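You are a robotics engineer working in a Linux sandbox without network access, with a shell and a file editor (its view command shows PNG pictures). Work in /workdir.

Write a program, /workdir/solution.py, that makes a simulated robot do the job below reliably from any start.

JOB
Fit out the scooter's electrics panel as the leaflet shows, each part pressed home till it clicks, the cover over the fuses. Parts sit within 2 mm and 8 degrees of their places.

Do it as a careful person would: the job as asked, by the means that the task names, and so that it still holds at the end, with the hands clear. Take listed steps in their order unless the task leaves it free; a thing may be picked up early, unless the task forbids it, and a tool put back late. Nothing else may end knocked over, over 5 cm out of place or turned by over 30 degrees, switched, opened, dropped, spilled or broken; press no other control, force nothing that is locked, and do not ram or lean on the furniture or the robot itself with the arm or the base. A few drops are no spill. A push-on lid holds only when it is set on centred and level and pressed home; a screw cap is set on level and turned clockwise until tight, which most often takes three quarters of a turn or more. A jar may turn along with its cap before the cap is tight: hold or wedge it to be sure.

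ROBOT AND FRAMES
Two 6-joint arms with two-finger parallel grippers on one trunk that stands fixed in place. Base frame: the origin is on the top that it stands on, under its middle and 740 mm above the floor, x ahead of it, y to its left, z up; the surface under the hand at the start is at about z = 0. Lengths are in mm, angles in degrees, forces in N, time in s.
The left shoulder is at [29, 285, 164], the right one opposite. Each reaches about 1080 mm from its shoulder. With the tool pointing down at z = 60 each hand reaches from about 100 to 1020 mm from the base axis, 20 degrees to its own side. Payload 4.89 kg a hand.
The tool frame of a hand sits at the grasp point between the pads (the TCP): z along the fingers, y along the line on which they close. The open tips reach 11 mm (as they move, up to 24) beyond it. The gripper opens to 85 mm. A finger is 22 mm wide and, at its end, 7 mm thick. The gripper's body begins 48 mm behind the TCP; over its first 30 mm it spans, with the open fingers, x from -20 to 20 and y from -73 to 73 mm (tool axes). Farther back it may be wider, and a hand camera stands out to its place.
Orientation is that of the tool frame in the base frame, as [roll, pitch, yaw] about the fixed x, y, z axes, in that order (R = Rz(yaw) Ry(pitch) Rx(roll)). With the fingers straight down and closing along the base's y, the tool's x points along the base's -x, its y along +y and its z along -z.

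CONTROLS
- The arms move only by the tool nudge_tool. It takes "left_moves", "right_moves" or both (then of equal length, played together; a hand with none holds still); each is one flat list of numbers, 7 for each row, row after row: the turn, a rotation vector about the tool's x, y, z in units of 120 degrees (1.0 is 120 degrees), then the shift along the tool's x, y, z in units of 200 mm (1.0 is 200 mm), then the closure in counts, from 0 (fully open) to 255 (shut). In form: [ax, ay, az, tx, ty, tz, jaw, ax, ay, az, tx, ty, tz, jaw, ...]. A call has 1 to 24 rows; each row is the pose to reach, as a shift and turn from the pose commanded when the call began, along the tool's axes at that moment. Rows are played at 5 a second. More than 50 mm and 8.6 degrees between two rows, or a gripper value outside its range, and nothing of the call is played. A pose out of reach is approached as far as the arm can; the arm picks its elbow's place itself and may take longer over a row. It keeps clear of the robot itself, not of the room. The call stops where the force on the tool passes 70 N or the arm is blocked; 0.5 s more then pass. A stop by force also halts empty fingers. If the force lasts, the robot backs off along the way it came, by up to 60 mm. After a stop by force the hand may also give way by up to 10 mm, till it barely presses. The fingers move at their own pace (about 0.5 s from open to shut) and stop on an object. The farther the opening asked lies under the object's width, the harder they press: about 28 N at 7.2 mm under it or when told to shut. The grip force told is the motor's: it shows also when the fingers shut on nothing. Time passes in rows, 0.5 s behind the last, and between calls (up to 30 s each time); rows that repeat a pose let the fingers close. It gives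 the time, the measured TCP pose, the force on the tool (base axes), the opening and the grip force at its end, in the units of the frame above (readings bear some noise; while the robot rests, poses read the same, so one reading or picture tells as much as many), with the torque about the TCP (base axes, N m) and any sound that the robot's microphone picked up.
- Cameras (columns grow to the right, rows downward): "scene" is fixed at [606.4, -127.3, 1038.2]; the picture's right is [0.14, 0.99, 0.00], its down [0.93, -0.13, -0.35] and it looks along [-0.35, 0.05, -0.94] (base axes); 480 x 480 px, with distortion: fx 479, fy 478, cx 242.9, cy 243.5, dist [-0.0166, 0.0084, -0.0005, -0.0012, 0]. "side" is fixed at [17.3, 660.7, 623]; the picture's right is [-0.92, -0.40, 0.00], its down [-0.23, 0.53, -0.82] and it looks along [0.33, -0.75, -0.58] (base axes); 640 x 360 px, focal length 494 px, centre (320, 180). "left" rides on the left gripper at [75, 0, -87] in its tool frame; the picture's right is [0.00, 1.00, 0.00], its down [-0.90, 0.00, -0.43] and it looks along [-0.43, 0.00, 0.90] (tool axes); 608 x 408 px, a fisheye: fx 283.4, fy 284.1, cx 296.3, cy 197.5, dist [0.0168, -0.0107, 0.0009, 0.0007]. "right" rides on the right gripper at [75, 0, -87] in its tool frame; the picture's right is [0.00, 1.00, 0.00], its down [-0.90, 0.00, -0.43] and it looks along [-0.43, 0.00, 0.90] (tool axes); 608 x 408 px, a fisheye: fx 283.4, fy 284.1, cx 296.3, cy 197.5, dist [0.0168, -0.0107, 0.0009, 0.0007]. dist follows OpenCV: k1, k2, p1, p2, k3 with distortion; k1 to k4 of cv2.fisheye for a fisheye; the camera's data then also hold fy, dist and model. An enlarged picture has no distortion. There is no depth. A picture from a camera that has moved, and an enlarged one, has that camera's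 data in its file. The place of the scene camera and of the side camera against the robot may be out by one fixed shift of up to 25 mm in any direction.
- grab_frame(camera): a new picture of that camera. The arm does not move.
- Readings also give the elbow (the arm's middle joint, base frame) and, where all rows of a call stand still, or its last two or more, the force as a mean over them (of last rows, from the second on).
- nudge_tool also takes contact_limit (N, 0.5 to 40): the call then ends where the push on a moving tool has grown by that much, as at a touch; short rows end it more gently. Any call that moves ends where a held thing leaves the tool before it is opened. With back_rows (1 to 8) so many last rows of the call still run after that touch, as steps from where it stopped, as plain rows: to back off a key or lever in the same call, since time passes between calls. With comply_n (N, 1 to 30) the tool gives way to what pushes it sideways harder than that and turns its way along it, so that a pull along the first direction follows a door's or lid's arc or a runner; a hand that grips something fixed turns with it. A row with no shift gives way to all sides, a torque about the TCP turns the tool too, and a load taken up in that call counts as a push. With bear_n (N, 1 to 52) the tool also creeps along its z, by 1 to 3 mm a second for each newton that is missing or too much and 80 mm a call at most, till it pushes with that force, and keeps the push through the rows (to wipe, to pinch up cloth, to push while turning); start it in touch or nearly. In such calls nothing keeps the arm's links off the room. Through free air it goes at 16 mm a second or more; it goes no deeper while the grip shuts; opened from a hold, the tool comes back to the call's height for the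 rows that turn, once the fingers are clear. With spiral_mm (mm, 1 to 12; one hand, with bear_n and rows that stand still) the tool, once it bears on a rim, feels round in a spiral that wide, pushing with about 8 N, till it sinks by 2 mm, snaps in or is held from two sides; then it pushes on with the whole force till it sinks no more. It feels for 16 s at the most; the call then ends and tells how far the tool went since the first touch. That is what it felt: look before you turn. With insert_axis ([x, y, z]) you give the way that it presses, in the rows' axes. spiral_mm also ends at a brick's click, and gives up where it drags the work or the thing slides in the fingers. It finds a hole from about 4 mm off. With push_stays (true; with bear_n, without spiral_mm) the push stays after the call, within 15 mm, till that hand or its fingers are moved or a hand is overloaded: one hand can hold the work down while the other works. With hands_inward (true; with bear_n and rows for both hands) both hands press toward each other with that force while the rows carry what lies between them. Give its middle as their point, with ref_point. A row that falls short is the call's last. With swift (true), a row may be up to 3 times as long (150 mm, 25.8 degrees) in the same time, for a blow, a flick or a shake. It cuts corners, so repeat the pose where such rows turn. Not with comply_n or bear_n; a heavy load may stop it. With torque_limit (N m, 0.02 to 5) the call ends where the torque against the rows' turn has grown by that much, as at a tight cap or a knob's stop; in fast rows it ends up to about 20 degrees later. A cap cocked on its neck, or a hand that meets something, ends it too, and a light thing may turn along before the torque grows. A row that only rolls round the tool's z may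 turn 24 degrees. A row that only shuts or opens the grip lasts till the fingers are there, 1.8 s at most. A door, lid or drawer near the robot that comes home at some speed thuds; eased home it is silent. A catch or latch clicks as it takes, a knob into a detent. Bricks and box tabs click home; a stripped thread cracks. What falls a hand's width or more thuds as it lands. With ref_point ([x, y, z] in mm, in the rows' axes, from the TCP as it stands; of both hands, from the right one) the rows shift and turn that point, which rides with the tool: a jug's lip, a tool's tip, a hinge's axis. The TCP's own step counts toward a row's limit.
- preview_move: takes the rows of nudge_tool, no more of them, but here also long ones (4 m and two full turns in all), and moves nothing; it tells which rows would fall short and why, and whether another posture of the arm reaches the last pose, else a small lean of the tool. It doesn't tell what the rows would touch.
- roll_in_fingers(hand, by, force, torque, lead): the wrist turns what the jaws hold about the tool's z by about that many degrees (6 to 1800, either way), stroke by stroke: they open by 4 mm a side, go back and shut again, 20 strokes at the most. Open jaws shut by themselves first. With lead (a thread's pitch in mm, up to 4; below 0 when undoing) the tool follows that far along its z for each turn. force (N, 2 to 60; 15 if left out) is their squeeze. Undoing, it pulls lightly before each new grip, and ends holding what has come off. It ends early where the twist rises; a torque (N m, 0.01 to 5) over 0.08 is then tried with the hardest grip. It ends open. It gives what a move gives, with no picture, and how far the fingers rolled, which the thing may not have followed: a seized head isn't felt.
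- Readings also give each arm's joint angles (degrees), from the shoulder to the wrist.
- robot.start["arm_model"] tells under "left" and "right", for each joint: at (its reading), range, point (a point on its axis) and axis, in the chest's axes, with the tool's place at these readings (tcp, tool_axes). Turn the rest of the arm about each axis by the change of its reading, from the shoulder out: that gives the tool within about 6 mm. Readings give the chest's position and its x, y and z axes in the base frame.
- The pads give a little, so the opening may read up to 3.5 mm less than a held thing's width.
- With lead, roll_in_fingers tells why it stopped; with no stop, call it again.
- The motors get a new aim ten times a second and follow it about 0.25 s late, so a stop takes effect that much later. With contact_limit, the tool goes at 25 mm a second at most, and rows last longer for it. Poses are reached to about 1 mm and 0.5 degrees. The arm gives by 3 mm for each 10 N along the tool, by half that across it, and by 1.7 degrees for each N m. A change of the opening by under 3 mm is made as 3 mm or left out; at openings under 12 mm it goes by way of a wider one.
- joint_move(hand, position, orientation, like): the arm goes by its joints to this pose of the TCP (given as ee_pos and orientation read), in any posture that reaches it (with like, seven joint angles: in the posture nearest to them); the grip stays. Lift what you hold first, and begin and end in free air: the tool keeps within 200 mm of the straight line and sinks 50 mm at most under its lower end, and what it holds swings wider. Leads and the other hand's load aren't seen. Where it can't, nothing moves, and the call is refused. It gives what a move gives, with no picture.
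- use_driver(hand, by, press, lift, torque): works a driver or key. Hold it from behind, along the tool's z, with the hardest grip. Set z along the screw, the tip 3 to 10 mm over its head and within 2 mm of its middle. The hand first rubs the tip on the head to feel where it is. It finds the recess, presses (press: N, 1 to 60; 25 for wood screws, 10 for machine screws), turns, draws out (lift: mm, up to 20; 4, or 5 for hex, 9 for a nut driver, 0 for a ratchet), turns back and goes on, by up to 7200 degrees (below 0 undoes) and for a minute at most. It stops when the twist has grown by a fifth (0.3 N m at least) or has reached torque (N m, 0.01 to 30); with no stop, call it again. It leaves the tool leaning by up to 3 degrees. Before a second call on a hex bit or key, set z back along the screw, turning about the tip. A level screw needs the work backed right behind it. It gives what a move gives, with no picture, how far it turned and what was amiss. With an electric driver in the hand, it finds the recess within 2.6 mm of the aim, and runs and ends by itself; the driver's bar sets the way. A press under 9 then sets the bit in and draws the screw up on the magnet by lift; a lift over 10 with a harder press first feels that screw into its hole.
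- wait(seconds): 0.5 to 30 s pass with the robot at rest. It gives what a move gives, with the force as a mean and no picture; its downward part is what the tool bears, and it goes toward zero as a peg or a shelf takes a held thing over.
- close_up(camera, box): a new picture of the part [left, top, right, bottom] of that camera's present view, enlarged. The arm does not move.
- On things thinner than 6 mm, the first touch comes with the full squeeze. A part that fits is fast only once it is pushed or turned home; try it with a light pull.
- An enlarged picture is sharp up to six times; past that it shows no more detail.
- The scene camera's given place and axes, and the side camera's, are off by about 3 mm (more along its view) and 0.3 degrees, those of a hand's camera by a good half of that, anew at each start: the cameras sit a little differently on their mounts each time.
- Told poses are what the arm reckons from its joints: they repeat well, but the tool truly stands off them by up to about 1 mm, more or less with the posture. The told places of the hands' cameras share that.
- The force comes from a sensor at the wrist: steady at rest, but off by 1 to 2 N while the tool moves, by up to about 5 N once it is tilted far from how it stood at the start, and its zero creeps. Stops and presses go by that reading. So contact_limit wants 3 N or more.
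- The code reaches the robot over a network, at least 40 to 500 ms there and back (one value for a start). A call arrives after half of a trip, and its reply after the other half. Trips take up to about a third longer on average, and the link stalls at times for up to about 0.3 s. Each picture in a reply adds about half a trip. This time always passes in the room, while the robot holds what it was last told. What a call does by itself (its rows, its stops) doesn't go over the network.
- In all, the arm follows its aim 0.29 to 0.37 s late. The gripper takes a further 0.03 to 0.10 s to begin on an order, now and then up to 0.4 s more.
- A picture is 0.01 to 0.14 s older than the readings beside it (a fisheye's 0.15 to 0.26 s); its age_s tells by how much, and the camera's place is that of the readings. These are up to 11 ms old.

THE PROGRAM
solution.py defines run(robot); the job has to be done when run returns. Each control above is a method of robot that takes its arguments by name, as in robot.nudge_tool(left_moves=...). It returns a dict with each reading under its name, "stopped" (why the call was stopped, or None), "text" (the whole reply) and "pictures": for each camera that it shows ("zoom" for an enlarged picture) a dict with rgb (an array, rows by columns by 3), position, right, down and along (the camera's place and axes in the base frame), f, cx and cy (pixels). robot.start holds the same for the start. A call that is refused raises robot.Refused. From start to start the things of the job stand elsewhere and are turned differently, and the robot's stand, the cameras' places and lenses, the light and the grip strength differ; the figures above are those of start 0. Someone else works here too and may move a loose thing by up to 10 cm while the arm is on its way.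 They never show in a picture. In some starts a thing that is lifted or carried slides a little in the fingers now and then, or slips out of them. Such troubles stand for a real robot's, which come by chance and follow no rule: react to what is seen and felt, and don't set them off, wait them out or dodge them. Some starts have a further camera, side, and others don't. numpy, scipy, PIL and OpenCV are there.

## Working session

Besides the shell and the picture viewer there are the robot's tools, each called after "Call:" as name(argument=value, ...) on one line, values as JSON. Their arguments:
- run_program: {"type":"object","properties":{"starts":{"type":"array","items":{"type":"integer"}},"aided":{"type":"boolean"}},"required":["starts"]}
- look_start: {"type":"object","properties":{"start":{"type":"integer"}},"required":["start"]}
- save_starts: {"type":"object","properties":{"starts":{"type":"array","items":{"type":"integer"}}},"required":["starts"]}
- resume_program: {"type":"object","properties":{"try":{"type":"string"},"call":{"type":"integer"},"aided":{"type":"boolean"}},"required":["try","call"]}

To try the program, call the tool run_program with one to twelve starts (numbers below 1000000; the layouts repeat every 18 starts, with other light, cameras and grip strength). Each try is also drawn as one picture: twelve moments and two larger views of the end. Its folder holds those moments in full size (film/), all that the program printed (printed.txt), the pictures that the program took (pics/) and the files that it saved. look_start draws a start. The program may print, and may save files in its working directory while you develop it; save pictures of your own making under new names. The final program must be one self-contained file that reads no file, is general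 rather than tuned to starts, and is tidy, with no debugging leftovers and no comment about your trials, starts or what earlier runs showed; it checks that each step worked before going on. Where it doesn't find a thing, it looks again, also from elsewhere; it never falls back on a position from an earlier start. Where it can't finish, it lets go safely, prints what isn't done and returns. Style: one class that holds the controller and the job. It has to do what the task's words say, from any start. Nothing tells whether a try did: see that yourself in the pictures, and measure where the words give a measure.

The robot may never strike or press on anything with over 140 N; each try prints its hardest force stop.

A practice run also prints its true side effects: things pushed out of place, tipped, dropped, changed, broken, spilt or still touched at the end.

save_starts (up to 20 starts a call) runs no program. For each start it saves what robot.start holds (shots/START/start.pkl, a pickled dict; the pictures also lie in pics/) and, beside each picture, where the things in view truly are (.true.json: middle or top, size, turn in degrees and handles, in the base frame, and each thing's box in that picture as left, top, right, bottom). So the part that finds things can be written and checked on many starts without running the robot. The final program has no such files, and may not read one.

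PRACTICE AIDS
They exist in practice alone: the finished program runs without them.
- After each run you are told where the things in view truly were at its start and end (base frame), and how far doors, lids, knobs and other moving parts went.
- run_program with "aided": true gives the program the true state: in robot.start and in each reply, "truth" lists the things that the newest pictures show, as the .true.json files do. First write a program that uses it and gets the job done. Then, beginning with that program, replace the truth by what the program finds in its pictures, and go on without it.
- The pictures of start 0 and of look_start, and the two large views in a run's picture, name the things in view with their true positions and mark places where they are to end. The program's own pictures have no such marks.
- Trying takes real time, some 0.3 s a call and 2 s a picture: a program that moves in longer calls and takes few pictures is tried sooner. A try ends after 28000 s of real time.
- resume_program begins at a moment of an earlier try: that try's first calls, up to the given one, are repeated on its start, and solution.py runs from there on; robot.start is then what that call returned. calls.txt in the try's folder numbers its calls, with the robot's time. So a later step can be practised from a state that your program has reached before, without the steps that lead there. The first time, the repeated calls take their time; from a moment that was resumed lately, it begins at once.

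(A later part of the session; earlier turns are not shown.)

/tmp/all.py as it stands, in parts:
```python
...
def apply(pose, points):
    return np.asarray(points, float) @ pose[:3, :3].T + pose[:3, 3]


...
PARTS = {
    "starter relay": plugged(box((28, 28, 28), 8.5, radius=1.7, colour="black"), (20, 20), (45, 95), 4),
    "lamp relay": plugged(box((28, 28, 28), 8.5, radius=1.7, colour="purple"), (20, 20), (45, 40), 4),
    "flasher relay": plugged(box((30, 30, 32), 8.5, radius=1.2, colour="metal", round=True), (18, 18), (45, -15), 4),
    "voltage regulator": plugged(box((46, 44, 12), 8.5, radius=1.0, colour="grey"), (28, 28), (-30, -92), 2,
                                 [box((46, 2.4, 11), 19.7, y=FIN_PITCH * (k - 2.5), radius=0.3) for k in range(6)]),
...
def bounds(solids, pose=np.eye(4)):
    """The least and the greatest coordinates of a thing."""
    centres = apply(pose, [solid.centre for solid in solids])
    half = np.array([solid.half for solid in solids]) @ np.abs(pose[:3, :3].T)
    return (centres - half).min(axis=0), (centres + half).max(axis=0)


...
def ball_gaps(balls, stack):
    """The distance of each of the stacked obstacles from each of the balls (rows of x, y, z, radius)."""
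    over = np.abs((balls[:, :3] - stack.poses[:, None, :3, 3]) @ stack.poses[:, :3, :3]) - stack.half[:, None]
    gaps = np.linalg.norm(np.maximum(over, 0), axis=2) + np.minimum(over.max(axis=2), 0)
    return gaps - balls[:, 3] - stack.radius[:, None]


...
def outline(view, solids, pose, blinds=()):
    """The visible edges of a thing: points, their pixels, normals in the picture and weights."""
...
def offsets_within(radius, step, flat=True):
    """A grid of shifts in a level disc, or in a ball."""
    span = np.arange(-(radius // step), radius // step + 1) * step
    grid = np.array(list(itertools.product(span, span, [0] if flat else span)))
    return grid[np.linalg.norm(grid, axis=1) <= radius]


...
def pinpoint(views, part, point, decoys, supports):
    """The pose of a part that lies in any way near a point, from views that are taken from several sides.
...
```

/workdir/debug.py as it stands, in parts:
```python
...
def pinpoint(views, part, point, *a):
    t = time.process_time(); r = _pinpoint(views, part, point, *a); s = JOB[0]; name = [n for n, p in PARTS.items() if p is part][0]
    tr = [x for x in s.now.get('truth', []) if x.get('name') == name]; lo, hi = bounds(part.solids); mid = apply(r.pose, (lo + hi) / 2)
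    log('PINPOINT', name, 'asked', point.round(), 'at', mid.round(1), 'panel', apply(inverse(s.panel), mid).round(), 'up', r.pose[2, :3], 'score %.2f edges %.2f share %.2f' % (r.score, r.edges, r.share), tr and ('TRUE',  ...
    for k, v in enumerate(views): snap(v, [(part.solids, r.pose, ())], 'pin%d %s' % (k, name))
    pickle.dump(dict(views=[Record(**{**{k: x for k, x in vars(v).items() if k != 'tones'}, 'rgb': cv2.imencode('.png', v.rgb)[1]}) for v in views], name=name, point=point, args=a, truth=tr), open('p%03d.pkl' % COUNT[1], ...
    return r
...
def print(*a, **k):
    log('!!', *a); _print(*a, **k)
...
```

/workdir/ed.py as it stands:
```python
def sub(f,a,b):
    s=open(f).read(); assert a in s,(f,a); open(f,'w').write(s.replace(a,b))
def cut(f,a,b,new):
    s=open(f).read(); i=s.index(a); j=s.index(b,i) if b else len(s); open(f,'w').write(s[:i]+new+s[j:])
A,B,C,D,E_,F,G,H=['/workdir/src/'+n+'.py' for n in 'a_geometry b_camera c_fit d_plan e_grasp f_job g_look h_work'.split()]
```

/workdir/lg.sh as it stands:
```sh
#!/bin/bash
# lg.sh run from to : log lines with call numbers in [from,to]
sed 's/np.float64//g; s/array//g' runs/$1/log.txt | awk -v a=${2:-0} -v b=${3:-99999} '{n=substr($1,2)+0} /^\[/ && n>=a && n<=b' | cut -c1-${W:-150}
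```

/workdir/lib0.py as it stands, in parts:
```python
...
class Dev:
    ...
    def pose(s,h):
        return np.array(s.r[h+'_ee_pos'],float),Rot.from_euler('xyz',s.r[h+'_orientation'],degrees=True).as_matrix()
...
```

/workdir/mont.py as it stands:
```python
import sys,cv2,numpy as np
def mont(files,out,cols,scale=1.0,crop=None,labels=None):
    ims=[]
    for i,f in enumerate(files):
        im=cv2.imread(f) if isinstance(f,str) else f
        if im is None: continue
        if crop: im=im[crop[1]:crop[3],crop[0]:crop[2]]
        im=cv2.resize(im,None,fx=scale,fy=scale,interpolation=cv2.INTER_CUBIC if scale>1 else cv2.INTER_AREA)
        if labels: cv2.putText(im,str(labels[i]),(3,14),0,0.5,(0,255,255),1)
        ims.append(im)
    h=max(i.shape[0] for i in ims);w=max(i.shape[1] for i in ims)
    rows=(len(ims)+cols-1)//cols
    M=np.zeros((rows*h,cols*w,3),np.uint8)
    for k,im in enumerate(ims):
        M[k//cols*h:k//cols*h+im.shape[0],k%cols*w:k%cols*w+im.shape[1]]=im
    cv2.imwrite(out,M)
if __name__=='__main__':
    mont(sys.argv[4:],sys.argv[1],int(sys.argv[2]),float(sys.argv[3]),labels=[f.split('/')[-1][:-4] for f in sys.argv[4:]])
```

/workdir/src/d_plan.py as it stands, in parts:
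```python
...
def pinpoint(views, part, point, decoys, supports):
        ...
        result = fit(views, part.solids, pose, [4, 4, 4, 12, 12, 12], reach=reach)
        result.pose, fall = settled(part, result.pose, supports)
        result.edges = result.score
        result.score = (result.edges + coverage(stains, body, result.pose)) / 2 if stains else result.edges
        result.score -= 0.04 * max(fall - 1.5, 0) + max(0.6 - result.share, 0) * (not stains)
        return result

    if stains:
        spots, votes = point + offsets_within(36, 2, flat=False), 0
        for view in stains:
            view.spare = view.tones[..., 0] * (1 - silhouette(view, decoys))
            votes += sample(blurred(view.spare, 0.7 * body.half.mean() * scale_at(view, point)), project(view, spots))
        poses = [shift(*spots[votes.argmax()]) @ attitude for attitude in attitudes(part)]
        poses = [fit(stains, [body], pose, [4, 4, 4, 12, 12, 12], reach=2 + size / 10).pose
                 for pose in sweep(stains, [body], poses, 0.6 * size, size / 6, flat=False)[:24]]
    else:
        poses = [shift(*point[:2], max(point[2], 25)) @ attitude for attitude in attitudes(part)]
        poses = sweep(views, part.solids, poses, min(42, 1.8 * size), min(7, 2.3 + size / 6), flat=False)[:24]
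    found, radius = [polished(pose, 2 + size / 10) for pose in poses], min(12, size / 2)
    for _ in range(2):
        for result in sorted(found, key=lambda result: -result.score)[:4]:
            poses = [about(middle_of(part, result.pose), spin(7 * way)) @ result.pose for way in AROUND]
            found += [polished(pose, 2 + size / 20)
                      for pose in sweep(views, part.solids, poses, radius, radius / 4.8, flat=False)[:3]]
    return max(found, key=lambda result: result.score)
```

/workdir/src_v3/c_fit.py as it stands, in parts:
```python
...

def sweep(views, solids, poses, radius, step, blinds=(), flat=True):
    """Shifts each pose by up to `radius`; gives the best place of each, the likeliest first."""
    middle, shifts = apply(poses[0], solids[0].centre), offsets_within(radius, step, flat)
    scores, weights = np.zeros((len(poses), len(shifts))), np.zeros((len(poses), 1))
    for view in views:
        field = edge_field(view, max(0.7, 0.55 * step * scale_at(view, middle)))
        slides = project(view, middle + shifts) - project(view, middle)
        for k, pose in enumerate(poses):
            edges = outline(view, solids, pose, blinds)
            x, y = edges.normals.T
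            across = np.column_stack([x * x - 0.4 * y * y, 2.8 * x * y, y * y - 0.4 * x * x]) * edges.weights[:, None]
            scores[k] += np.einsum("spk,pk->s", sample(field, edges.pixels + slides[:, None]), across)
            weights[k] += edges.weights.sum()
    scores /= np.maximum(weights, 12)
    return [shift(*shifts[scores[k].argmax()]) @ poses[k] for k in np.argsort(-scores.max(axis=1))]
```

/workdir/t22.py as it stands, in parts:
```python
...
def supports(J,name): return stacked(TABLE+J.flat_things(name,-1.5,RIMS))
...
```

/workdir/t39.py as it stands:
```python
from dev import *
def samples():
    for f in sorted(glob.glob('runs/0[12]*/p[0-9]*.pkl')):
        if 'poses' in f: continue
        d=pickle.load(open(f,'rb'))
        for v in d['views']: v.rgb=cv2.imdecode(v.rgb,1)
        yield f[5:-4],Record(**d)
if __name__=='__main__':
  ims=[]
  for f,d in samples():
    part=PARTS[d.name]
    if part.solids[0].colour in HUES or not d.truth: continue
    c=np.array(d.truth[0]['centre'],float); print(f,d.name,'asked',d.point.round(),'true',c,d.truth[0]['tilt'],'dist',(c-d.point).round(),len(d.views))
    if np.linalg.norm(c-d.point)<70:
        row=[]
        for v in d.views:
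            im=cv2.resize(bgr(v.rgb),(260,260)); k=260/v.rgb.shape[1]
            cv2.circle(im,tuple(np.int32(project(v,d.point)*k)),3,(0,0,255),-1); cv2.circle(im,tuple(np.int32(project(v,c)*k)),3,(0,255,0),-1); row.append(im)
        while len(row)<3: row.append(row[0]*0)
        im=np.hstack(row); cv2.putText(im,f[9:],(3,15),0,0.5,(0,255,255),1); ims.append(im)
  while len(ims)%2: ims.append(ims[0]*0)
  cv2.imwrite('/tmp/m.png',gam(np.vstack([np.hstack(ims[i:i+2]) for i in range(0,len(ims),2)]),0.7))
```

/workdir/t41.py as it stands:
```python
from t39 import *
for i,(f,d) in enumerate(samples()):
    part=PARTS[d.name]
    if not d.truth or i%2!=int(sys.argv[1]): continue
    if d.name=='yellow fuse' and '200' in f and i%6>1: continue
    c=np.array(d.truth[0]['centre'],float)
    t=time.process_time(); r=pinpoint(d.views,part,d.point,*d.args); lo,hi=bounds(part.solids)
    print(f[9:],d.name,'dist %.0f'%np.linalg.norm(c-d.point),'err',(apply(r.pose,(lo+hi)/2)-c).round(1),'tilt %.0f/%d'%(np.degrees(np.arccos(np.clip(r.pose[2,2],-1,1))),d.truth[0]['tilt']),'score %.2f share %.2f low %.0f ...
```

```bash
cd /workdir && grep -H PINPOINT runs/022*/log.txt | sed 's/runs.022_start//; s/.log.txt:/ /; s/PINPOINT //; s/panel \[[^]]*\]//' | cut -c1-200; ls runs/022_start310/*pin*lamp* runs/022_start314/*pin*flash*
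```

```text
300 [114 202] flasher relay asked [370. 64. 39.] at [364.6 61.3 39.8]  up [0.84 0.55 0.] score 0.56 edges 0.56 share 0.96 ('TRUE', [363.0, 62.0, 39.0], 90) 9s
300 [120 221] flasher relay asked [400. 99. 72.] at [405.8 70.1 41.6]  up [0. -0. 1.] score 0.23 edges 0.37 share 0.62 ('TRUE', [363.0, 62.0, 39.0], 90) 9s
300 [126 240] flasher relay asked [389. 52. 75.] at [405.9 70.7 50.6]  up [-0. -0. 1.] score 0.23 edges 0.37 share 0.67 ('TRUE', [363.0, 62.0, 39.0], 90) 9s
300 [226 428] ignition unit asked [397. 95. 66.] at [395. 94.1 74.4]  up [0. 0.21 0.98] score 0.78 edges 0.62 share 1.00 ('TRUE', [394.0, 94.0, 74.0], 13) 8s
300 [307 581] green fuse asked [310. 15. 27.] at [311. 19. 31.8]  up [0.01 0.88 -0.47] score 0.82 edges 0.69 share 0.98 ('TRUE', [310.0, 19.0, 31.0], 117) 7s
300 [327 644] green fuse asked [303. 12. 27.] at [304.5 15. 27.3]  up [0. 1. 0.] score 0.80 edges 0.63 share 0.98 ('TRUE', [304.0, 16.0, 27.0], 90) 6s
300 [349 707] green fuse asked [297. 19. 27.] at [298.4 22.2 27.2]  up [0. 1. -0.] score 0.84 edges 0.72 share 0.99 ('TRUE', [298.0, 22.0, 27.0], 90) 6s
300 [370 765] green fuse asked [286. 48. 27.] at [286.3 51.8 27.4]  up [0. 1. -0.] score 0.83 edges 0.75 share 1.00 ('TRUE', [286.0, 52.0, 27.0], 90) 6s
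300 [513 1078] blue fuse asked [454. 306. 2.] at [452.5 305.2 9.8]  up [-0. 0. -1.] score 0.64 edges 0.64 share 1.00 ('TRUE', [452.0, 305.0, 10.0], 180) 6s
300 [680 1403] orange fuse asked [329. 90. 27.] at [329.3 89.9 32.3]  up [-0. 0.66 0.75] score 0.85 edges 0.74 share 0.86 ('TRUE', [329.0, 90.0, 32.0], 41) 5s
300 [696 1461] orange fuse asked [325. 94. 35.] at [325.6 89.8 34.6]  up [-0.41 0.61 0.68] score 0.79 edges 0.59 share 0.88 ('TRUE', [324.0, 90.0, 34.0], 46) 6s
300 [713 1518] orange fuse asked [330. 93. 34.] at [330. 89.6 32.1]  up [-0.01 0.69 0.73] score 0.82 edges 0.69 share 0.83 ('TRUE', [329.0, 90.0, 31.0], 43) 5s
300 [734 1589] orange fuse asked [310. 94. 27.] at [315.1 89. 34.2]  up [1. 0. -0.] score 0.75 edges 0.63 share 0.89 ('TRUE', [314.0, 88.0, 34.0], 90) 6s
300 [771 1680] orange fuse asked [289. 103. 27.] at [294.6 99.3 34.3]  up [1. -0. -0.] score 0.73 edges 0.67 share 0.95 ('TRUE', [294.0, 99.0, 34.0], 90) 6s
300 [814 1782] orange fuse asked [213. 87. 2.] at [216.1 84. 9.8]  up [1. -0. 0.] score 0.73 edges 0.68 share 1.00 ('TRUE', [216.0, 84.0, 10.0], 90) 5s
301 [111 191] lamp relay asked [306. 55. 38.] at [309.7 56.7 41.6]  up [0.91 0.01 0.41] score 0.80 edges 0.67 share 1.00 ('TRUE', [310.0, 57.0, 41.0], 66) 6s
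301 [379 648] yellow fuse asked [239. 25. 27.] at [237.4 23.1 27.4]  up [-0. 1. 0.] score 0.87 edges 0.75 share 0.95 ('TRUE', [237.0, 24.0, 27.0], 90) 7s
301 [538 963] red fuse asked [276. 90. 27.] at [271.6 90.4 33.6]  up [0.73 0.68 0.01] score 0.79 edges 0.62 share 0.98 ('TRUE', [271.0, 91.0, 33.0], 90) 7s
301 [555 1017] red fuse asked [250. 88. 27.] at [245.7 87.2 27.3]  up [-0. 1. 0.] score 0.82 edges 0.73 share 0.91 ('TRUE', [245.0, 88.0, 27.0], 90) 7s
305 [307 667] green fuse asked [353. -125. 27.] at [352.4 -127.5 27.4]  up [-0. 1. -0.] score 0.84 edges 0.74 share 0.92 ('TRUE', [351.0, -126.0, 27.0], 90) 6s
305 [324 725] green fuse asked [362. -112. 27.] at [359.8 -111.8 34.4]  up [-0. -0. -1.] score 0.71 edges 0.71 share 0.91 ('TRUE', [359.0, -111.0, 34.0], 180) 7s
305 [345 782] green fuse asked [358. -112. 27.] at [358.6 -111.5 34.4]  up [0. 0. -1.] score 0.76 edges 0.57 share 0.94 [] 6s
308 [120 198] flasher relay asked [420. 117. 47.] at [401.7 109.9 52.9]  up [0. 0. 1.] score 0.29 edges 0.29 share 1.00 ('TRUE', [456.0, 71.0, 15.0], 90) 9s
308 [128 223] flasher relay asked [455. 70. 42.] at [453.4 66. 26.1]  up [0.43 0.14 0.89] score 0.23 edges 0.37 share 0.97 ('TRUE', [456.0, 71.0, 15.0], 90) 9s
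308 [238 427] ignition unit asked [377. 49. 35.] at [373.4 50.5 44.8]  up [1. -0. 0.] score 0.77 edges 0.65 share 0.97 ('TRUE', [374.0, 51.0, 44.0], 90) 9s
308 [437 800] blue fuse asked [335. 178. 35.] at [336.1 179. 36.]  up [0. -0. 1.] score 0.85 edges 0.73 share 0.96 ('TRUE', [337.0, 179.0, 36.0], 0) 6s
310 [86 149] lamp relay asked [307. 70. 38.] at [307.4 72.5 15.2]  up [0.61 -0.04 0.79] score 0.28 edges 0.38 share 0.44 ('TRUE', [308.0, 70.0, 42.0], 180) 5s
310 [1041 2040] lamp relay asked [311. 74. 38.] at [307.8 74.4 38.8]  up [1. -0. -0.] score 0.73 edges 0.54 share 1.00 ('TRUE', [308.0, 75.0, 38.0], 90) 7s
314 [157 322] flasher relay asked [323. -41. 39.] at [344.6 -39.3 25.7]  up [0.27 0.38 0.89] score 0.21 edges 0.35 share 0.62 ('TRUE', [330.0, -44.0, 40.0], 93) 8s
314 [163 342] flasher relay asked [377. -112. 46.] at [355.7 -107.2 27.4]  up [0.73 0.31 0.61] score 0.25 edges 0.40 share 0.59 ('TRUE', [330.0, -44.0, 40.0], 93) 8s
314 [169 360] flasher relay asked [364. -7. 71.] at [357.8 19.9 43.7]  up [-0. 0. 1.] score 0.23 edges 0.37 share 0.80 ('TRUE', [330.0, -44.0, 40.0], 93) 8s
314 [179 387] flasher relay asked [354. 48. 71.] at [358.4 74.6 62.]  up [0.44 -0.06 0.9] score 0.22 edges 0.36 share 0.74 ('TRUE', [330.0, -44.0, 40.0], 93) 9s
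314 [188 413] flasher relay asked [367. -69. 40.] at [356.8 -105.6 26.6]  up [0.56 0.12 0.82] score 0.25 edges 0.39 share 0.62 ('TRUE', [330.0, -44.0, 40.0], 93) 9s
314 [207 461] flasher relay asked [368. 15. 76.] at [357.3 20.3 43.1]  up [-0. 0. 1.] score 0.18 edges 0.32 share 0.72 ('TRUE', [330.0, -44.0, 40.0], 93) 9s
314 [214 484] flasher relay asked [335. -59. 39.] at [356.2 -40. 40.8]  up [-0.2 0.12 0.97] score 0.22 edges 0.36 share 0.95 ('TRUE', [330.0, -44.0, 40.0], 93) 9s
314 [223 510] flasher relay asked [241. 83. 39.] at [259.5 63.4 27.4]  up [0.78 0.63 0.] score 0.28 edges 0.42 share 0.75 ('TRUE', [330.0, -44.0, 40.0], 93) 9s
314 [232 536] flasher relay asked [319. -110. 39.] at [319.4 -103.9 22.8]  up [0.77 0.64 -0.] score 0.29 edges 0.43 share 0.72 ('TRUE', [330.0, -44.0, 40.0], 93) 9s
314 [256 591] flasher relay asked [592. 105. 15.] at [584.6 89.3 4.7]  up [0.36 0.6 0.71] score 0.03 edges 0.41 share 0.36 ('TRUE', [330.0, -44.0, 40.0], 93) 7s
314 [289 666] voltage regulator asked [325. -38. 30.] at [276.7 -42. 12.2]  up [1. -0. 0.] score 0.12 edges 0.26 share 0.62 ('TRUE', [252.0, -110.0, 44.0], 27) 44s
314 [296 711] voltage regulator asked [334. -59. 30.] at [346.5 -40.1 20.]  up [-0.38 0.91 0.15] score 0.15 edges 0.29 share 0.69 ('TRUE', [252.0, -110.0, 44.0], 27) 46s
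314 [302 751] voltage regulator asked [259. -60. 30.] at [261.3 -17.3 27.8]  up [0.38 0.79 -0.49] score 0.14 edges 0.28 share 0.73 ('TRUE', [252.0, -110.0, 44.0], 27) 48s
314 [312 802] voltage regulator asked [254. 52. 30.] at [266.9 32.6 27.6]  up [0.46 -0.09 -0.88] score 0.21 edges 0.35 share 0.86 ('TRUE', [252.0, -110.0, 44.0], 27) 45s
314 [320 848] voltage regulator asked [361. 47. 30.] at [363.3 78. 38.5]  up [0.2 -0.2 -0.96] score 0.13 edges 0.27 share 0.80 ('TRUE', [252.0, -110.0, 44.0], 27) 36s
314 [328 891] voltage regulator asked [256. -103. 33.] at [251.8 -109.7 44.8]  up [0.45 0.01 0.89] score 0.45 edges 0.45 share 1.00 ('TRUE', [252.0, -110.0, 44.0], 27) 50s
314 [334 930] voltage regulator asked [267. -138. 30.] at [251.7 -109.8 44.8]  up [0.45 -0. 0.89] score 0.59 edges 0.59 share 1.00 ('TRUE', [252.0, -110.0, 44.0], 27) 49s
314 [477 1238] green fuse asked [249. -85. 27.] at [248.7 -87. 27.4]  up [0. 1. -0.] score 0.86 edges 0.73 share 0.82 ('TRUE', [249.0, -86.0, 27.0], 90) 5s
314 [494 1280] green fuse asked [248. -79. 27.] at [248.1 -82.5 27.4]  up [0. 1. -0.] score 0.87 edges 0.77 share 1.00 ('TRUE', [249.0, -82.0, 27.0], 90) 5s
314 [512 1331] green fuse asked [249. -78. 27.] at [248.3 -80.7 27.3]  up [0. 1. 0.] score 0.91 edges 0.81 share 0.89 ('TRUE', [248.0, -80.0, 27.0], 90) 5s
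314 [532 1390] green fuse asked [241. -60. 27.] at [240.4 -58.6 27.4]  up [0. 1. 0.] score 0.85 edges 0.71 share 1.00 ('TRUE', [241.0, -58.0, 27.0], 90) 5s
314 [696 1732] blue fuse asked [322. 33. 27.] at [325.5 35.5 27.4]  up [0. 1. -0.] score 0.86 edges 0.72 share 0.91 ('TRUE', [326.0, 36.0, 27.0], 90) 6s
314 [841 2008] flasher relay asked [363. -20. 47.] at [356.1 -40.8 50.1]  up [0.44 0.86 0.24] score 0.32 edges 0.32 share 1.00 ('TRUE', [330.0, -44.0, 40.0], 94) 9s
314 [847 2026] flasher relay asked [357. 47. 71.] at [356. 20.6 55.3]  up [0.41 -0.11 0.9] score 0.17 edges 0.31 share 0.74 ('TRUE', [330.0, -44.0, 40.0], 94) 9s
314 [854 2050] flasher relay asked [323. -44. 39.] at [330.1 -43.9 41.6]  up [1. -0. -0.] score 0.65 edges 0.65 share 1.00 ('TRUE', [330.0, -44.0, 40.0], 94) 9s
315 [301 702] diode pack asked [362. 37. 32.] at [381.1 51.7 24.8]  up [0.19 0.71 0.68] score 0.18 edges 0.32 share 0.64 ('TRUE', [80.0, 50.0, 8.0], 90) 8s
315 [308 728] diode pack asked [359. 97. 36.] at [350.9 114.7 35.8]  up [0. 0. 1.] score 0.28 edges 0.94 share 0.08 ('TRUE', [80.0, 50.0, 8.0], 90) 7s
315 [314 747] diode pack asked [244. 105. 32.] at [243.1 116.1 35.7]  up [0. 1. -0.] score 0.31 edges 0.31 share 1.00 ('TRUE', [80.0, 50.0, 8.0], 90) 9s
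315 [406 970] green fuse asked [306. 101. 27.] at [306.9 105.1 34.4]  up [1. -0. 0.] score 0.79 edges 0.64 share 1.00 ('TRUE', [307.0, 105.0, 34.0], 90) 7s
315 [664 1477] blue fuse asked [255. 35. 27.] at [255.3 37.8 27.3]  up [0. 1. -0.] score 0.87 edges 0.76 share 0.76 ('TRUE', [255.0, 37.0, 27.0], 90) 5s
315 [680 1528] blue fuse asked [252. 52. 27.] at [252.6 54.2 27.4]  up [-0. 1. 0.] score 0.79 edges 0.59 share 0.94 ('TRUE', [254.0, 54.0, 27.0], 90) 5s
315 [697 1580] blue fuse asked [250. 103. 27.] at [250.7 105.6 27.4]  up [-0. 1. 0.] score 0.82 edges 0.72 share 1.00 ('TRUE', [253.0, 106.0, 27.0], 90) 6s
315 [715 1633] blue fuse asked [249. 116. 27.] at [249.1 119.5 27.4]  up [-0. 1. 0.] score 0.76 edges 0.61 share 1.00 ('TRUE', [250.0, 120.0, 27.0], 90) 5s
315 [735 1697] blue fuse asked [252. 154. 27.] at [252.2 156.9 27.3]  up [0. 1. 0.] score 0.79 edges 0.63 share 0.98 ('TRUE', [252.0, 157.0, 27.0], 90) 6s
315 [753 1750] blue fuse asked [237. 104. 27.] at [237.8 106.8 27.3]  up [-0. 1. 0.] score 0.79 edges 0.65 share 1.00 ('TRUE', [239.0, 107.0, 27.0], 90) 6s
315 [874 2048] orange fuse asked [256. 165. 27.] at [257.5 167.2 31.3]  up [0.02 0.9 -0.43] score 0.81 edges 0.66 share 1.00 ('TRUE', [258.0, 167.0, 31.0], 116) 6s
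315 [892 2105] orange fuse asked [248. 165. 27.] at [251.8 168.8 27.3]  up [0. 1. -0.] score 0.79 edges 0.63 share 0.99 ('TRUE', [252.0, 168.0, 27.0], 90) 5s
317 [157 284] flasher relay asked [355. 91. 67.] at [355.1 120.5 53.4]  up [-0. 0. -1.] score 0.14 edges 0.28 share 0.79 ('TRUE', [170.0, 105.0, 15.0], 90) 10s
317 [163 303] flasher relay asked [349. 141. 75.] at [355.8 119.5 44.7]  up [-0. 0. 1.] score 0.30 edges 0.44 share 0.72 ('TRUE', [170.0, 105.0, 15.0], 90) 8s
317 [175 326] flasher relay asked [360. -10. 47.] at [357. -3.4 27.9]  up [0.16 0.73 0.67] score 0.26 edges 0.40 share 0.64 ('TRUE', [170.0, 105.0, 15.0], 90) 8s
317 [261 480] ignition unit asked [324. 5. 35.] at [322. 3.7 44.]  up [-0.72 -0. 0.7] score 0.81 edges 0.69 share 0.97 ('TRUE', [322.0, 4.0, 43.0], 45) 9s
317 [453 858] yellow fuse asked [315. 15. 27.] at [317.7 14.3 34.5]  up [0. -0. -1.] score 0.85 edges 0.77 share 0.97 ('TRUE', [318.0, 15.0, 34.0], 180) 6s
317 [473 928] yellow fuse asked [326. 46. 27.] at [327.6 49.5 27.2]  up [0. 1. -0.] score 0.79 edges 0.60 share 0.96 ('TRUE', [328.0, 50.0, 27.0], 90) 6s
317 [489 976] yellow fuse asked [325. 67. 27.] at [325.4 69.8 27.3]  up [0. 1. -0.] score 0.91 edges 0.83 share 0.88 ('TRUE', [326.0, 70.0, 27.0], 90) 7s
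317 [507 1025] yellow fuse asked [321. 96. 27.] at [321.7 99.5 27.3]  up [-0. 1. -0.] score 0.84 edges 0.69 share 1.00 ('TRUE', [322.0, 100.0, 27.0], 90) 6s
317 [529 1073] yellow fuse asked [366. 93. 27.] at [369.8 94.7 27.3]  up [-0. 1. 0.] score 0.88 edges 0.77 share 0.90 ('TRUE', [370.0, 95.0, 27.0], 90) 6s
317 [546 1124] yellow fuse asked [369. 95. 27.] at [373. 95. 27.2]  up [-0. 1. -0.] score 0.86 edges 0.72 share 0.96 ('TRUE', [373.0, 95.0, 27.0], 90) 6s
317 [563 1172] yellow fuse asked [375. 94. 27.] at [377.5 94.6 27.4]  up [0. 1. -0.] score 0.82 edges 0.64 share 1.00 ('TRUE', [378.0, 95.0, 27.0], 90) 6s
317 [581 1228] yellow fuse asked [393. 99. 14.] at [393.4 99.1 9.9]  up [0. -0. 1.] score 0.83 edges 0.76 share 1.00 ('TRUE', [393.0, 100.0, 10.0], 0) 5s
317 [601 1302] yellow fuse asked [391. 95. 2.] at [386.2 97. 2.7]  up [0. 1. 0.] score 0.83 edges 0.77 share 0.32 ('TRUE', [387.0, 97.0, 3.0], 90) 5s
317 [764 1658] blue fuse asked [319. 130. 27.] at [316.6 132.3 27.4]  up [-0. 1. 0.] score 0.88 edges 0.77 share 1.00 ('TRUE', [317.0, 133.0, 27.0], 90) 6s
317 [887 1907] orange fuse asked [275. 179. 35.] at [277.6 175.9 35.2]  up [-0. 1. -0.] score 0.77 edges 0.80 share 1.00 ('TRUE', [278.0, 176.0, 36.0], 90) 6s
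runs/022_start310/d086_pin0_lamp_relay.jpg
runs/022_start310/d086_pin1_lamp_relay.jpg
runs/022_start310/d086_pin2_lamp_relay.jpg
runs/022_start310/d1041_pin0_lamp_relay.jpg
runs/022_start310/d1041_pin1_lamp_relay.jpg
runs/022_start310/d1041_pin2_lamp_relay.jpg
runs/022_start314/d157_pin0_flasher_relay.jpg
runs/022_start314/d157_pin1_flasher_relay.jpg
runs/022_start314/d157_pin2_flasher_relay.jpg
runs/022_start314/d163_pin0_flasher_relay.jpg
runs/022_start314/d163_pin1_flasher_relay.jpg
runs/022_start314/d163_pin2_flasher_relay.jpg
runs/022_start314/d169_pin0_flasher_relay.jpg
runs/022_start314/d169_pin1_flasher_relay.jpg
runs/022_start314/d169_pin2_flasher_relay.jpg
runs/022_start314/d179_pin0_flasher_relay.jpg
runs/022_start314/d179_pin1_flasher_relay.jpg
runs/022_start314/d179_pin2_flasher_relay.jpg
runs/022_start314/d188_pin0_flasher_relay.jpg
runs/022_start314/d188_pin1_flasher_relay.jpg
runs/022_start314/d188_pin2_flasher_relay.jpg
runs/022_start314/d207_pin0_flasher_relay.jpg
runs/022_start314/d207_pin1_flasher_relay.jpg
runs/022_start314/d207_pin2_flasher_relay.jpg
runs/022_start314/d214_pin0_flasher_relay.jpg
runs/022_start314/d214_pin1_flasher_relay.jpg
runs/022_start314/d214_pin2_flasher_relay.jpg
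runs/022_start314/d223_pin0_flasher_relay.jpg
runs/022_start314/d223_pin1_flasher_relay.jpg
runs/022_start314/d223_pin2_flasher_relay.jpg
runs/022_start314/d232_pin0_flasher_relay.jpg
runs/022_start314/d232_pin1_flasher_relay.jpg
runs/022_start314/d232_pin2_flasher_relay.jpg
runs/022_start314/d256_pin0_flasher_relay.jpg
runs/022_start314/d256_pin1_flasher_relay.jpg
runs/022_start314/d256_pin2_flasher_relay.jpg
runs/022_start314/d841_pin0_flasher_relay.jpg
runs/022_start314/d841_pin1_flasher_relay.jpg
runs/022_start314/d841_pin2_flasher_relay.jpg
runs/022_start314/d847_pin0_flasher_relay.jpg
runs/022_start314/d847_pin1_flasher_relay.jpg
runs/022_start314/d847_pin2_flasher_relay.jpg
runs/022_start314/d854_pin0_flasher_relay.jpg
runs/022_start314/d854_pin1_flasher_relay.jpg
runs/022_start314/d854_pin2_flasher_relay.jpg
```

```bash
cd /workdir && python mont.py /tmp/m.png 3 0.7 runs/022_start310/d086_pin*_lamp* runs/022_start314/d157_pin* ; python -c "
import cv2; print(cv2.imread('/tmp/m.png').shape)"
```

```text
(852, 1278, 3)
```

View /tmp/m.png

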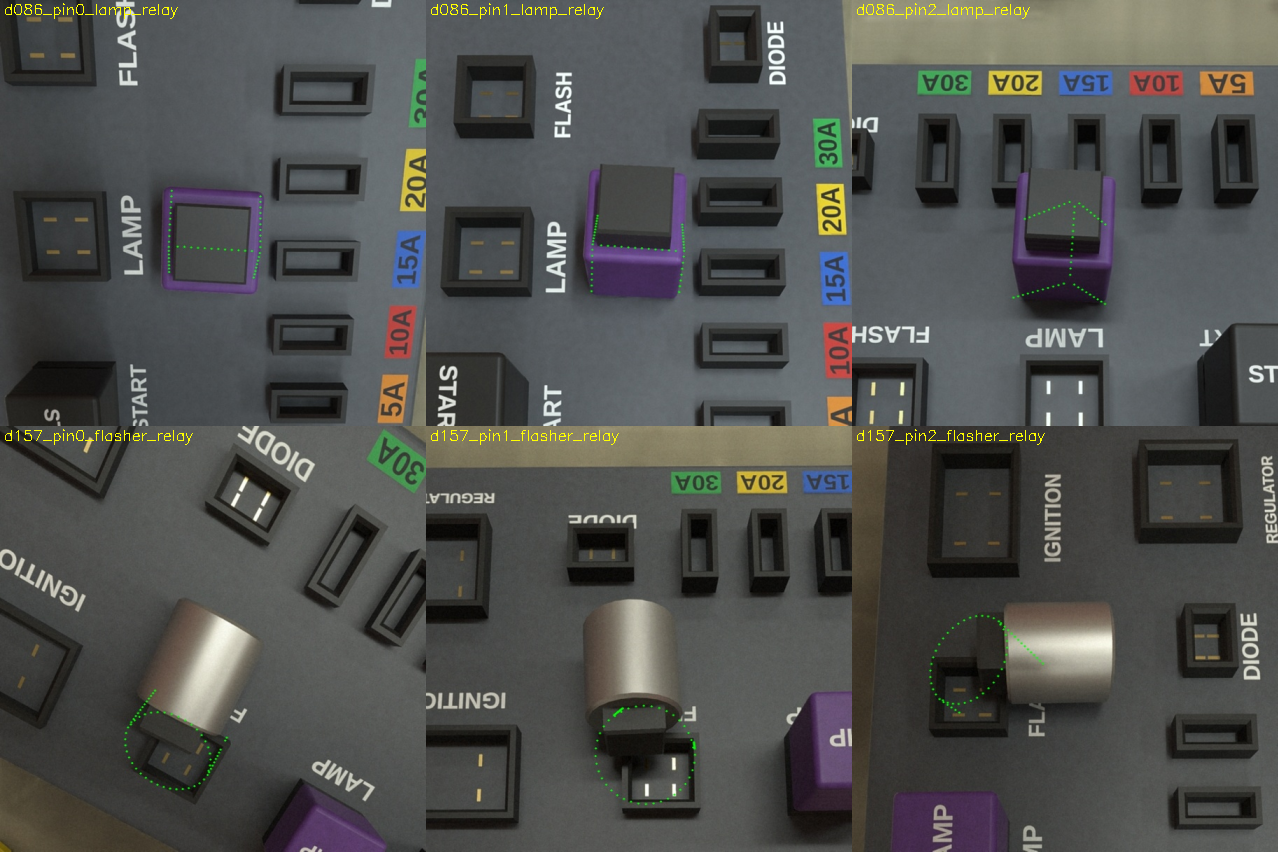

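```bash
cd /workdir && export OMP_NUM_THREADS=1 && grep -n "sweep(" src/*.py | grep -v finger_sweep | cut -c1-210; python - <<'E'
from ed import *
cut(C,"def sweep(views, solids, poses, radius, step, blinds=(), flat=True):","    scores, weights =",'''def resting_places(body, middle, radius, step, supports):
    """Shifts in a ball that leave a body's middle where it may be when the body rests on the supports."""
    shifts = offsets_within(radius, step, flat=False)
    gaps = ball_gaps(np.pad(middle + shifts, ((0, 0), (0, 1))), supports).min(axis=0)
    possible = (gaps > body.half.min() - step - 1) & (gaps < np.linalg.norm(body.half) + step + 6)
    return shifts[possible] if possible.any() else shifts


def sweep(views, solids, poses, radius, step, supports=None):
    """Shifts each pose by up to `radius`, level or over `supports`. Gives the best place of each, the likeliest first."""
    middle = apply(poses[0], solids[0].centre)
    shifts = resting_places(solids[0], middle, radius, step, supports) if supports else offsets_within(radius, step)
''')
sub(C,"            edges = outline(view, solids, pose, blinds)\n            x, y","            edges = outline(view, solids, pose)\n            x, y")
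sub(D,"spots, votes = point + offsets_within(36, 2, flat=False), 0","spots, votes = point + resting_places(body, point, 36, 2, supports), 0")
sub(D,"size / 6, flat=False)[:24]]","size / 6, supports)[:24]]")
sub(D,"""        poses = sweep(views, part.solids, poses, min(42, 1.8 * size), min(7, 2.3 + size / 6), flat=False)[:24]
""","""        poses = (sweep(views, part.solids, poses, min(42, 1.8 * size), min(7, 2.3 + size / 6), supports)[:24]
                 + sweep(views, part.solids, poses, 12, 3, supports)[:16])
""")
sub(D,"radius / 4.8, flat=False)[:3]]","radius / 4.8, supports)[:3]]")
open('t41.py','w').write('''from t39 import *
S=[]
for f,d in samples():
    if not d.truth: continue
    c=np.array(d.truth[0]['centre'],float); kind=PARTS[d.name].kind
    if sys.argv[2]=='units' and (kind=='fuse' or np.linalg.norm(c-d.point)>65): continue
    if sys.argv[2]=='far' and (kind=='fuse' or np.linalg.norm(c-d.point)<=65): continue
    if sys.argv[2]=='fuses' and kind!='fuse': continue
    S.append((f,d,c))
for f,d,c in S[int(sys.argv[1])::2]:
    part=PARTS[d.name]
    t=time.process_time(); r=pinpoint(d.views,part,d.point,*d.args); lo,hi=bounds(part.solids)
    print(f[9:],d.name,'dist %.0f'%np.linalg.norm(c-d.point),'err',(apply(r.pose,(lo+hi)/2)-c).round(1),'tilt %.0f/%d'%(np.degrees(np.arccos(np.clip(r.pose[2,2],-1,1))),d.truth[0]['tilt']),'score %.2f share %.2f low %.0f'%(r.score,r.share,bounds(part.solids,r.pose)[0][2]),'%.0fs'%(time.process_time()-t),flush=True)
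''')
E
(python t41.py 0 units > /tmp/t41_0.txt 2>&1 &) ; sleep 3; (python t41.py 1 units > /tmp/t41_1.txt 2>&1 &) ; for r in 300 314 315 317; do echo == $r; grep -A12 "DRAG" runs/022_start$r/log.txt | awk '/DRAG/{printf "\n%s %s %s %s %s %s %s",$1,$4,$5,$6,$7,$8,$9; next} /drag plan/{sub(/.*drag plan/,""); printf " %s\n    ",$0; next} /\] F \[/{n++; last2=last; last=$0; next} /FIND/{sub(/^[^ ]* [^ ]* /,"",last); printf "%s",last} /reply/{printf " [%s] ", substr($0,index($0,"reply")+6,60)}' | cut -c1-200; done
```

```text
src/c_fit.py:184:def sweep(views, solids, poses, radius, step, blinds=(), flat=True):
src/d_plan.py:117:             for pose in sweep([view], solids, [about(guess[:3, 3], turn("z", whole + fine)) @ guess for whole in turns
src/d_plan.py:250:        for pose in sweep([view], part.solids, poses, radius, max(1.3, radius / 12))[:3 + len(rolls)]:
src/d_plan.py:320:                 for pose in sweep(stains, [body], poses, 0.6 * size, size / 6, flat=False)[:24]]
src/d_plan.py:323:        poses = sweep(views, part.solids, poses, min(42, 1.8 * size), min(7, 2.3 + size / 6), flat=False)[:24]
src/d_plan.py:329:                      for pose in sweep(views, part.solids, poses, radius, radius / 4.8, flat=False)[:3]]
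src/g_look.py:241:        guesses = [known, *sweep([view], part.solids, poses, 7 if plain else 3, 0.8)]
== 300

[307 green fuse [315.14 26.54 36.39]   ('left', 'side', 'tilt', 0, 'way', ([-32.84, -8.8 , 0.]), 'cost 2.0 total 6.4') 17s
     [297.9 14. 102.2] F [0.7 0.4 0.6] op 0.0
[327 green fuse [308.9 23.66 27.31]   ('left', 'top', 'tilt', 0, 'way', ([-11.31, 11.31, 0.]), 'cost 3.1 total 6.3') 7s
     [stopped in row 11 (left hand): the force on the tool changed] 
[349 green fuse [303.24 30.66 27.21]   ('left', 'side', 'tilt', 0, 'way', ([-8.8 , 32.84, 0.]), 'cost 1.3 total 3.2') 8s
    
[680 orange fuse [329.26 83.46 25.01]   ('left', 'top', 'tilt', 25, 'way', ([-60., 0., 0.]), 'cost 4.9 total 9.7') 19s
     [stopped in row 12 (left hand): the force on the tool changed]  [270.8 94.7 109.1] F [1.6 -0.8 1.1] op 0.0
[696 orange fuse [329.32 83.73 27.98]   ('left', 'top', 'tilt', 0, 'way', ([-46., 0., 0.]), 'cost 3.2 total 7.7') 17s
     [stopped in row 12 (left hand): the force on the tool changed]  [285.9 95. 112.4] F [0.3 1.7 0.2] op 0.0
[713 orange fuse [330.13 82.97 25.03]   ('left', 'top', 'tilt', 0, 'way', ([-60., 0., 0.]), 'cost 4.8 total 9.6') 20s
     [stopped in row 13 (left hand): the force on the tool changed]  [273.2 89.9 106.8] F [0.3 1.2 0.2] op 0.0
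[734 orange fuse [323.53 84.16 34.17]   ('left', 'top', 'tilt', 0, 'way', ([-20.78, 12. , 0.]), 'cost 3.9 total 7.2') 14s
     [stopped in row 11 (left hand): the force on the tool changed] 
== 314

[477 green fuse [248.4 -96.79 27.42]   ('right', 'top', 'tilt', 0, 'way', ([-11.91, 44.43, 0.]), 'cost 3.9 total 6.6') 6s
     [stopped in row 12 (right hand): the force on the tool change]  [stopped in row 6 (right hand): the force on the tool changed] 
[494 green fuse [247.98 -92.21 27.39]   ('left', 'top', 'tilt', 0, 'way', ([-11.91, 44.43, 0.]), 'cost 3.6 total 5.8') 7s
     [stopped in row 12 (left hand): the force on the tool changed]  [stopped in row 6 (left hand): the force on the tool passed i] 
[512 green fuse [247.96 -90.48 27.33]   ('right', 'top', 'tilt', 0, 'way', ([-11.91, 44.43, 0.]), 'cost 3.2 total 5.5') 6s
     [stopped in row 11 (right hand): the force on the tool change]  [237.2 -35.7 96.1] F [0.6 -1.6 -1.5] op 0.0
== 315

[664 blue fuse [257.47 47.32 27.27]   ('left', 'top', 'tilt', 0, 'way', ([-19.41, 72.44, 0.]), 'cost 3.6 total 6.7') 7s
     [stopped in row 11 (left hand): the force on the tool changed]  [230.6 105.1 95.6] F [0.3 1. -1.4] op 0.0
[680 blue fuse [254.67 63.74 27.41]   ('left', 'side', 'tilt', 0, 'way', ([-15.53, 57.96, 0.]), 'cost 2.1 total 5.7') 6s
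     [233.6 89.7 95.3] F [0.8 0.2 -0.6] op 0.0
[697 blue fuse [254.92 114.39 27.44]   ('left', 'side', 'tilt', 0, 'way', ([-11.91, 44.43, 0.]), 'cost 2.9 total 5.2') 6s
     [236.1 126.1 96.1] F [0.6 0.6 -0.3] op 0.0
[715 blue fuse [254.07 127.91 27.42]   ('right', 'side', 'tilt', 0, 'way', ([-11.91, 44.43, 0.]), 'cost 2.1 total 4.0') 7s
    
[735 blue fuse [256.43 165.72 27.26]   ('left', 'side', 'tilt', 0, 'way', ([-15.53, -57.96, 0.]), 'cost 2.2 total 5.0') 7s
     [237.5 124.4 95.8] F [0.6 0.2 -1.] op 0.0
[874 orange fuse [265.01 171.84 35.55]   ('left', 'top', 'tilt', 0, 'way', ([-17. , 29.44, 0.]), 'cost 3.4 total 4.2') 8s
     [stopped in row 12 (left hand): the force on the tool changed] 
== 317

[453 yellow fuse [317.68 14.3 44.29]   ('left', 'side', 'tilt', 0, 'way', ([0., 46., 0.]), 'cost 0.8 total 4.8') 24s
     [317.6 39.3 96.2] F [0.2 -1. -0.2] op 0.0
[473 yellow fuse [329.86 58.96 27.21]   ('left', 'top', 'tilt', 0, 'way', ([-15.53, 57.96, 0.]), 'cost 3.6 total 9.4') 7s
     [stopped in row 12 (left hand): the force on the tool changed]  [307. 102.3 95.9] F [0.2 -1.6 -0.3] op 0.0
[489 yellow fuse [327.58 79.33 27.27]   ('left', 'side', 'tilt', 0, 'way', ([-15.53, 57.96, 0.]), 'cost 2.2 total 7.0') 8s
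     [311.2 105.2 96.3] F [-0.6 -0.8 -1.] op 0.0
[529 yellow fuse [379.57 94.08 27.35]   ('left', 'top', 'tilt', 0, 'way', ([46., 0., 0.]), 'cost 5.1 total 9.4') 11s
     [stopped in row 13 (left hand): the force on the tool changed]  [424. 95.3 96.4] F [-0.5 -1.5 -1.] op 0.0
[546 yellow fuse [382.68 94.39 27.23]   ('left', 'top', 'tilt', 0, 'way', ([46., 0., 0.]), 'cost 4.7 total 9.1') 11s
     [stopped in row 12 (left hand): the force on the tool changed]  [424.7 94.5 95.8] F [-0.4 -1.6 -1.1] op 0.0
[563 yellow fuse [387.19 93.94 27.38]   ('right', 'top', 'tilt', 0, 'way', ([44.43, 11.91, 0.]), 'cost 4.1 total 8.4') 7s
     [stopped in row 12 (right hand): the force on the tool change] 
[584 yellow fuse [392.86 99.03 0.16]   ('left', 'top', 'tilt', 0, 'way', ([32.84, 8.8 , 0.]), 'cost 4.8 total 5.4') 25s
     [stopped in row 11 (left hand): the force on the tool changed]  [434.5 107.4 85.5] F [-0.1 -1. -0.2] op 0.0
[601 yellow fuse [376.52 98.31 2.74]   ('right', 'top', 'tilt', 0, 'way', ([44.43, 11.91, 0.]), 'cost 5.0 total 6.1') 9s
     [stopped in row 12 (right hand): the force on the tool change]  [446.1 108.4 71.8] F [-1.5 -1.1 -1.3] op 0.0
```

```bash
cd /workdir && grep -n "blue fuse\|fuse cover" runs/022_start310/log.txt | grep '!!' | cut -c1-100 | head -3; W=200 ./lg.sh 022_start310 385 470 | grep -v "\] F \["
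```

```text
202:[441 839] !! blue fuse: the right arm did not get through
215:[467 893] !! blue fuse: the left arm did not get through
238:[519 1010] !! blue fuse: it is not where it was
[389 740] shut 18.8 40.5 F [-0.2 0.8 -2.]
[391 741] hold [-0.06 -0.06 -0.03] [0. -0.04 -0.] score 0.86 share 0.70 tilt 60 camera top
[394 749] hold [-0.59 -0.2 -0.41] [0.01 -0.03 -0.01] score 0.92 share 0.72 tilt 30 camera low
[395 749] panel off [-0.21 -0.38 -0.82] -0.29
[403 763]  reply None ['heard: snap']
[404 764] PRESSED yellow fuse True
[407 767] SEAT yellow fuse True score 0.69 share 0.82 off [0.07 0.83 0.16]
[407 767] PLAN blue fuse ('right', 'relay', 'tilt', 0, 'camera', 'low', 'w', 19.1, 'slack', 13, 4.7) 5.2s
[410 780] track [495.01 -320.72 2.6] moved [1.56 0.15] score 0.96 edges 0.92 up [0. 1. -0.]
[416 789] shut 18.8 40.5 F [0. -1.2 1.6]
[418 790] hold [0.23 0.57 0.18] [-0.01 0.13 0.02] score 0.83 share 0.76 tilt 0 camera low
[421 803] hold [0.08 -0.67 0.04] [-0. 0.01 -0.] score 0.88 share 0.76 tilt 0 camera low
[423 807]  reply stopped in row 11 (right hand): the force on the tool changed by as much as was asked; the commanded pose now lies on the row's line, as far along as the tool got []
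[425 810] laid blue fuse [506.5 -361.26 2.6]
[425 810] PLAN blue fuse ('right', 'direct', 'tilt', 60, 'camera', 'top', 'w', 19.1, 'slack', 13, 2.6) 0.5s
[427 815] track [506.44 -361.69 2.6] moved [0.43 0.02] score 0.96 edges 0.92 up [-0. 1. 0.]
[433 824] shut 18.8 41.0 F [-1. -1.7 -2.]
[435 825] hold [0.03 0.63 0.03] [-0.01 -0.06 0.01] score 0.82 share 0.71 tilt 60 camera top
[438 835] hold [-0.81 0.44 -0.57] [-0.07 -0.04 0.08] score 0.73 share 0.71 tilt 30 camera low
[439 835] panel off [0.83 0.25 0.2] -0.1
[440 837]  reply stopped in row 1 (right hand): the force on the tool changed by as much as was asked; the commanded pose now lies on the row's line, as far along as the tool got []
[441 839] !! blue fuse: the right arm did not get through
[443 849] hold [0. 0. 0.] [0. 0. 0.] score 0.16 share 0.71 tilt 60 camera top
[445 853]  reply stopped in row 11 (right hand): the force on the tool changed by as much as was asked; the commanded pose now lies on the row's line, as far along as the tool got []
[447 856] laid blue fuse [187. 250. 2.6]
[451 867] identify True [200. 250.] 20 [('blue fuse', 0.98)] (([187.8, 251.5, 2.6]), 0.0, 1.0)
[451 867] inspected blue fuse [1.69 6.79]
[451 867] PLAN blue fuse ('left', 'direct', 'tilt', 60, 'camera', 'top', 'w', 19.1, 'slack', 13, 2.6) 0.4s
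[454 873] track [186.37 251.08 2.6] moved [1.51 0.2] score 0.97 edges 0.93 up [-0. 1. 0.]
[460 882] shut 18.8 40.5 F [-1.4 0.4 -3.2]
[462 883] hold [0.46 -0.08 0.35] [-0. -0.03 0.01] score 0.88 share 0.72 tilt 60 camera top
[464 889] hold [-0.97 -0.44 -0.71] [-0. 0.03 0.01] score 0.93 share 0.71 tilt 30 camera low
[465 889] panel off [-0.49 -0.37 -0.7] -0.29
[466 892]  reply stopped in row 2 (left hand): the force on the tool changed by as much as was asked; the commanded pose now lies on the row's line, as far along as the tool got []
[467 893] !! blue fuse: the left arm did not get through
[470 908] hold [0.32 0.61 0.22] [-0.01 0.05 0.01] score 0.91 share 0.72 tilt 30 camera low
```

```bash
cd /workdir && W=170 ./lg.sh 022_start315 400 440 | head -40; grep -n "click home" runs/022_start315/log.txt; ls runs/022_start315/d4[0-3]*; cat /tmp/t41_*.txt
```

```text
[406 970] PINPOINT green fuse asked [306. 101. 27.] at [306.9 105.1 34.4] panel [-2. 25. 34.] up [1. -0. 0.] score 0.79 edges 0.64 share 1.00 ('TRUE', [307.0, 105.0, 34.0
[406 970] PLAN green fuse ('left', 'direct', 'tilt', 30, 'camera', 'top', 'w', 5.2, 'slack', 13, 6.3) 6.2s
[411 996] track [312.11 112.57 34.38] moved [0.8 0.33] score 0.94 edges -1.00 up [1. -0. 0.]
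[415 1004] shut 5.3 29.0 F [1.5 0.6 0.9]
[417 1006] hold [-0.04 0.03 -0.01] [0. -0. 0.] score 0.88 share 0.76 tilt 30 camera top
[420 1016] hold [-0.04 0.58 -0.02] [-0.01 -0. 0.] score 0.89 share 0.82 tilt 60 camera low
[421 1016] panel off [1.67 0.47 0.17] -0.11
[424 1023] press to [249.8 79.19 57.96] F [3.1 0. -1.1]
[425 1025]  [248.4 79.8 64.8] F [0.8 1.7 3.1] op 4.8
[426 1027]  [246.9 80.4 61.5] F [-3.3 0.7 8.9] op 4.8
[427 1029]  [245.9 80.1 58.3] F [-3.5 0.4 6.4] op 5.3
[428 1030]  [246. 80.2 58.4] F [-1.6 -0.5 2.2] op 5.3
[428 1030] PRESSED green fuse False
[431 1034] hold [-0.07 -0.91 -0.04] [-0. -0.01 -0.03] score 0.87 share 0.78 tilt 60 camera low
[432 1034] panel off [2.02 0.45 0.21] -0.04
[435 1041] press to [249.1 80. 57.92] F [3.4 0.6 -2.7]
[436 1043]  [247.8 80.2 64.4] F [1.9 1.6 2.4] op 4.8
[437 1045]  [246.9 80.6 61.5] F [-1.7 0.4 8.1] op 5.3
[438 1047]  [246. 80.8 58.4] F [-2.4 0.1 8.5] op 5.3
[439 1048]  [245.7 80.3 57.9] F [1.3 0.8 16.4] op 5.3
[440 1050]  [245.4 80. 57.3] F [2.1 2.2 25.] op 5.3
325:[577 1277] !! green fuse: it does not click home
runs/022_start315/d406_pin0_green_fuse.jpg
runs/022_start315/d406_pin1_green_fuse.jpg
runs/022_start315/d406_pin2_green_fuse.jpg
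runs/022_start315/d411_at_green_fuse.jpg
runs/022_start315/d417_hold_green_fuse.jpg
runs/022_start315/d420_hold_green_fuse.jpg
runs/022_start315/d421_panel_green_fuse.jpg
runs/022_start315/d431_hold_green_fuse.jpg
runs/022_start315/d432_panel_green_fuse.jpg
200/p1027 fuse cover dist 3 err [-0.1  0.7  0.2] tilt 180/180 score 0.72 share 1.00 low 0 24s
201/p078 starter relay dist 11 err [0.7 0.4 0.7] tilt 90/90 score 0.55 share 1.00 low 25 9s
200/p142 voltage regulator dist 40 err [ 0.3 -0.1  0.1] tilt 0/0 score 0.47 share 1.00 low 25 52s
201/p490 diode pack dist 5 err [1.  0.  0.8] tilt 103/103 score 0.56 share 1.00 low 25 12s
```

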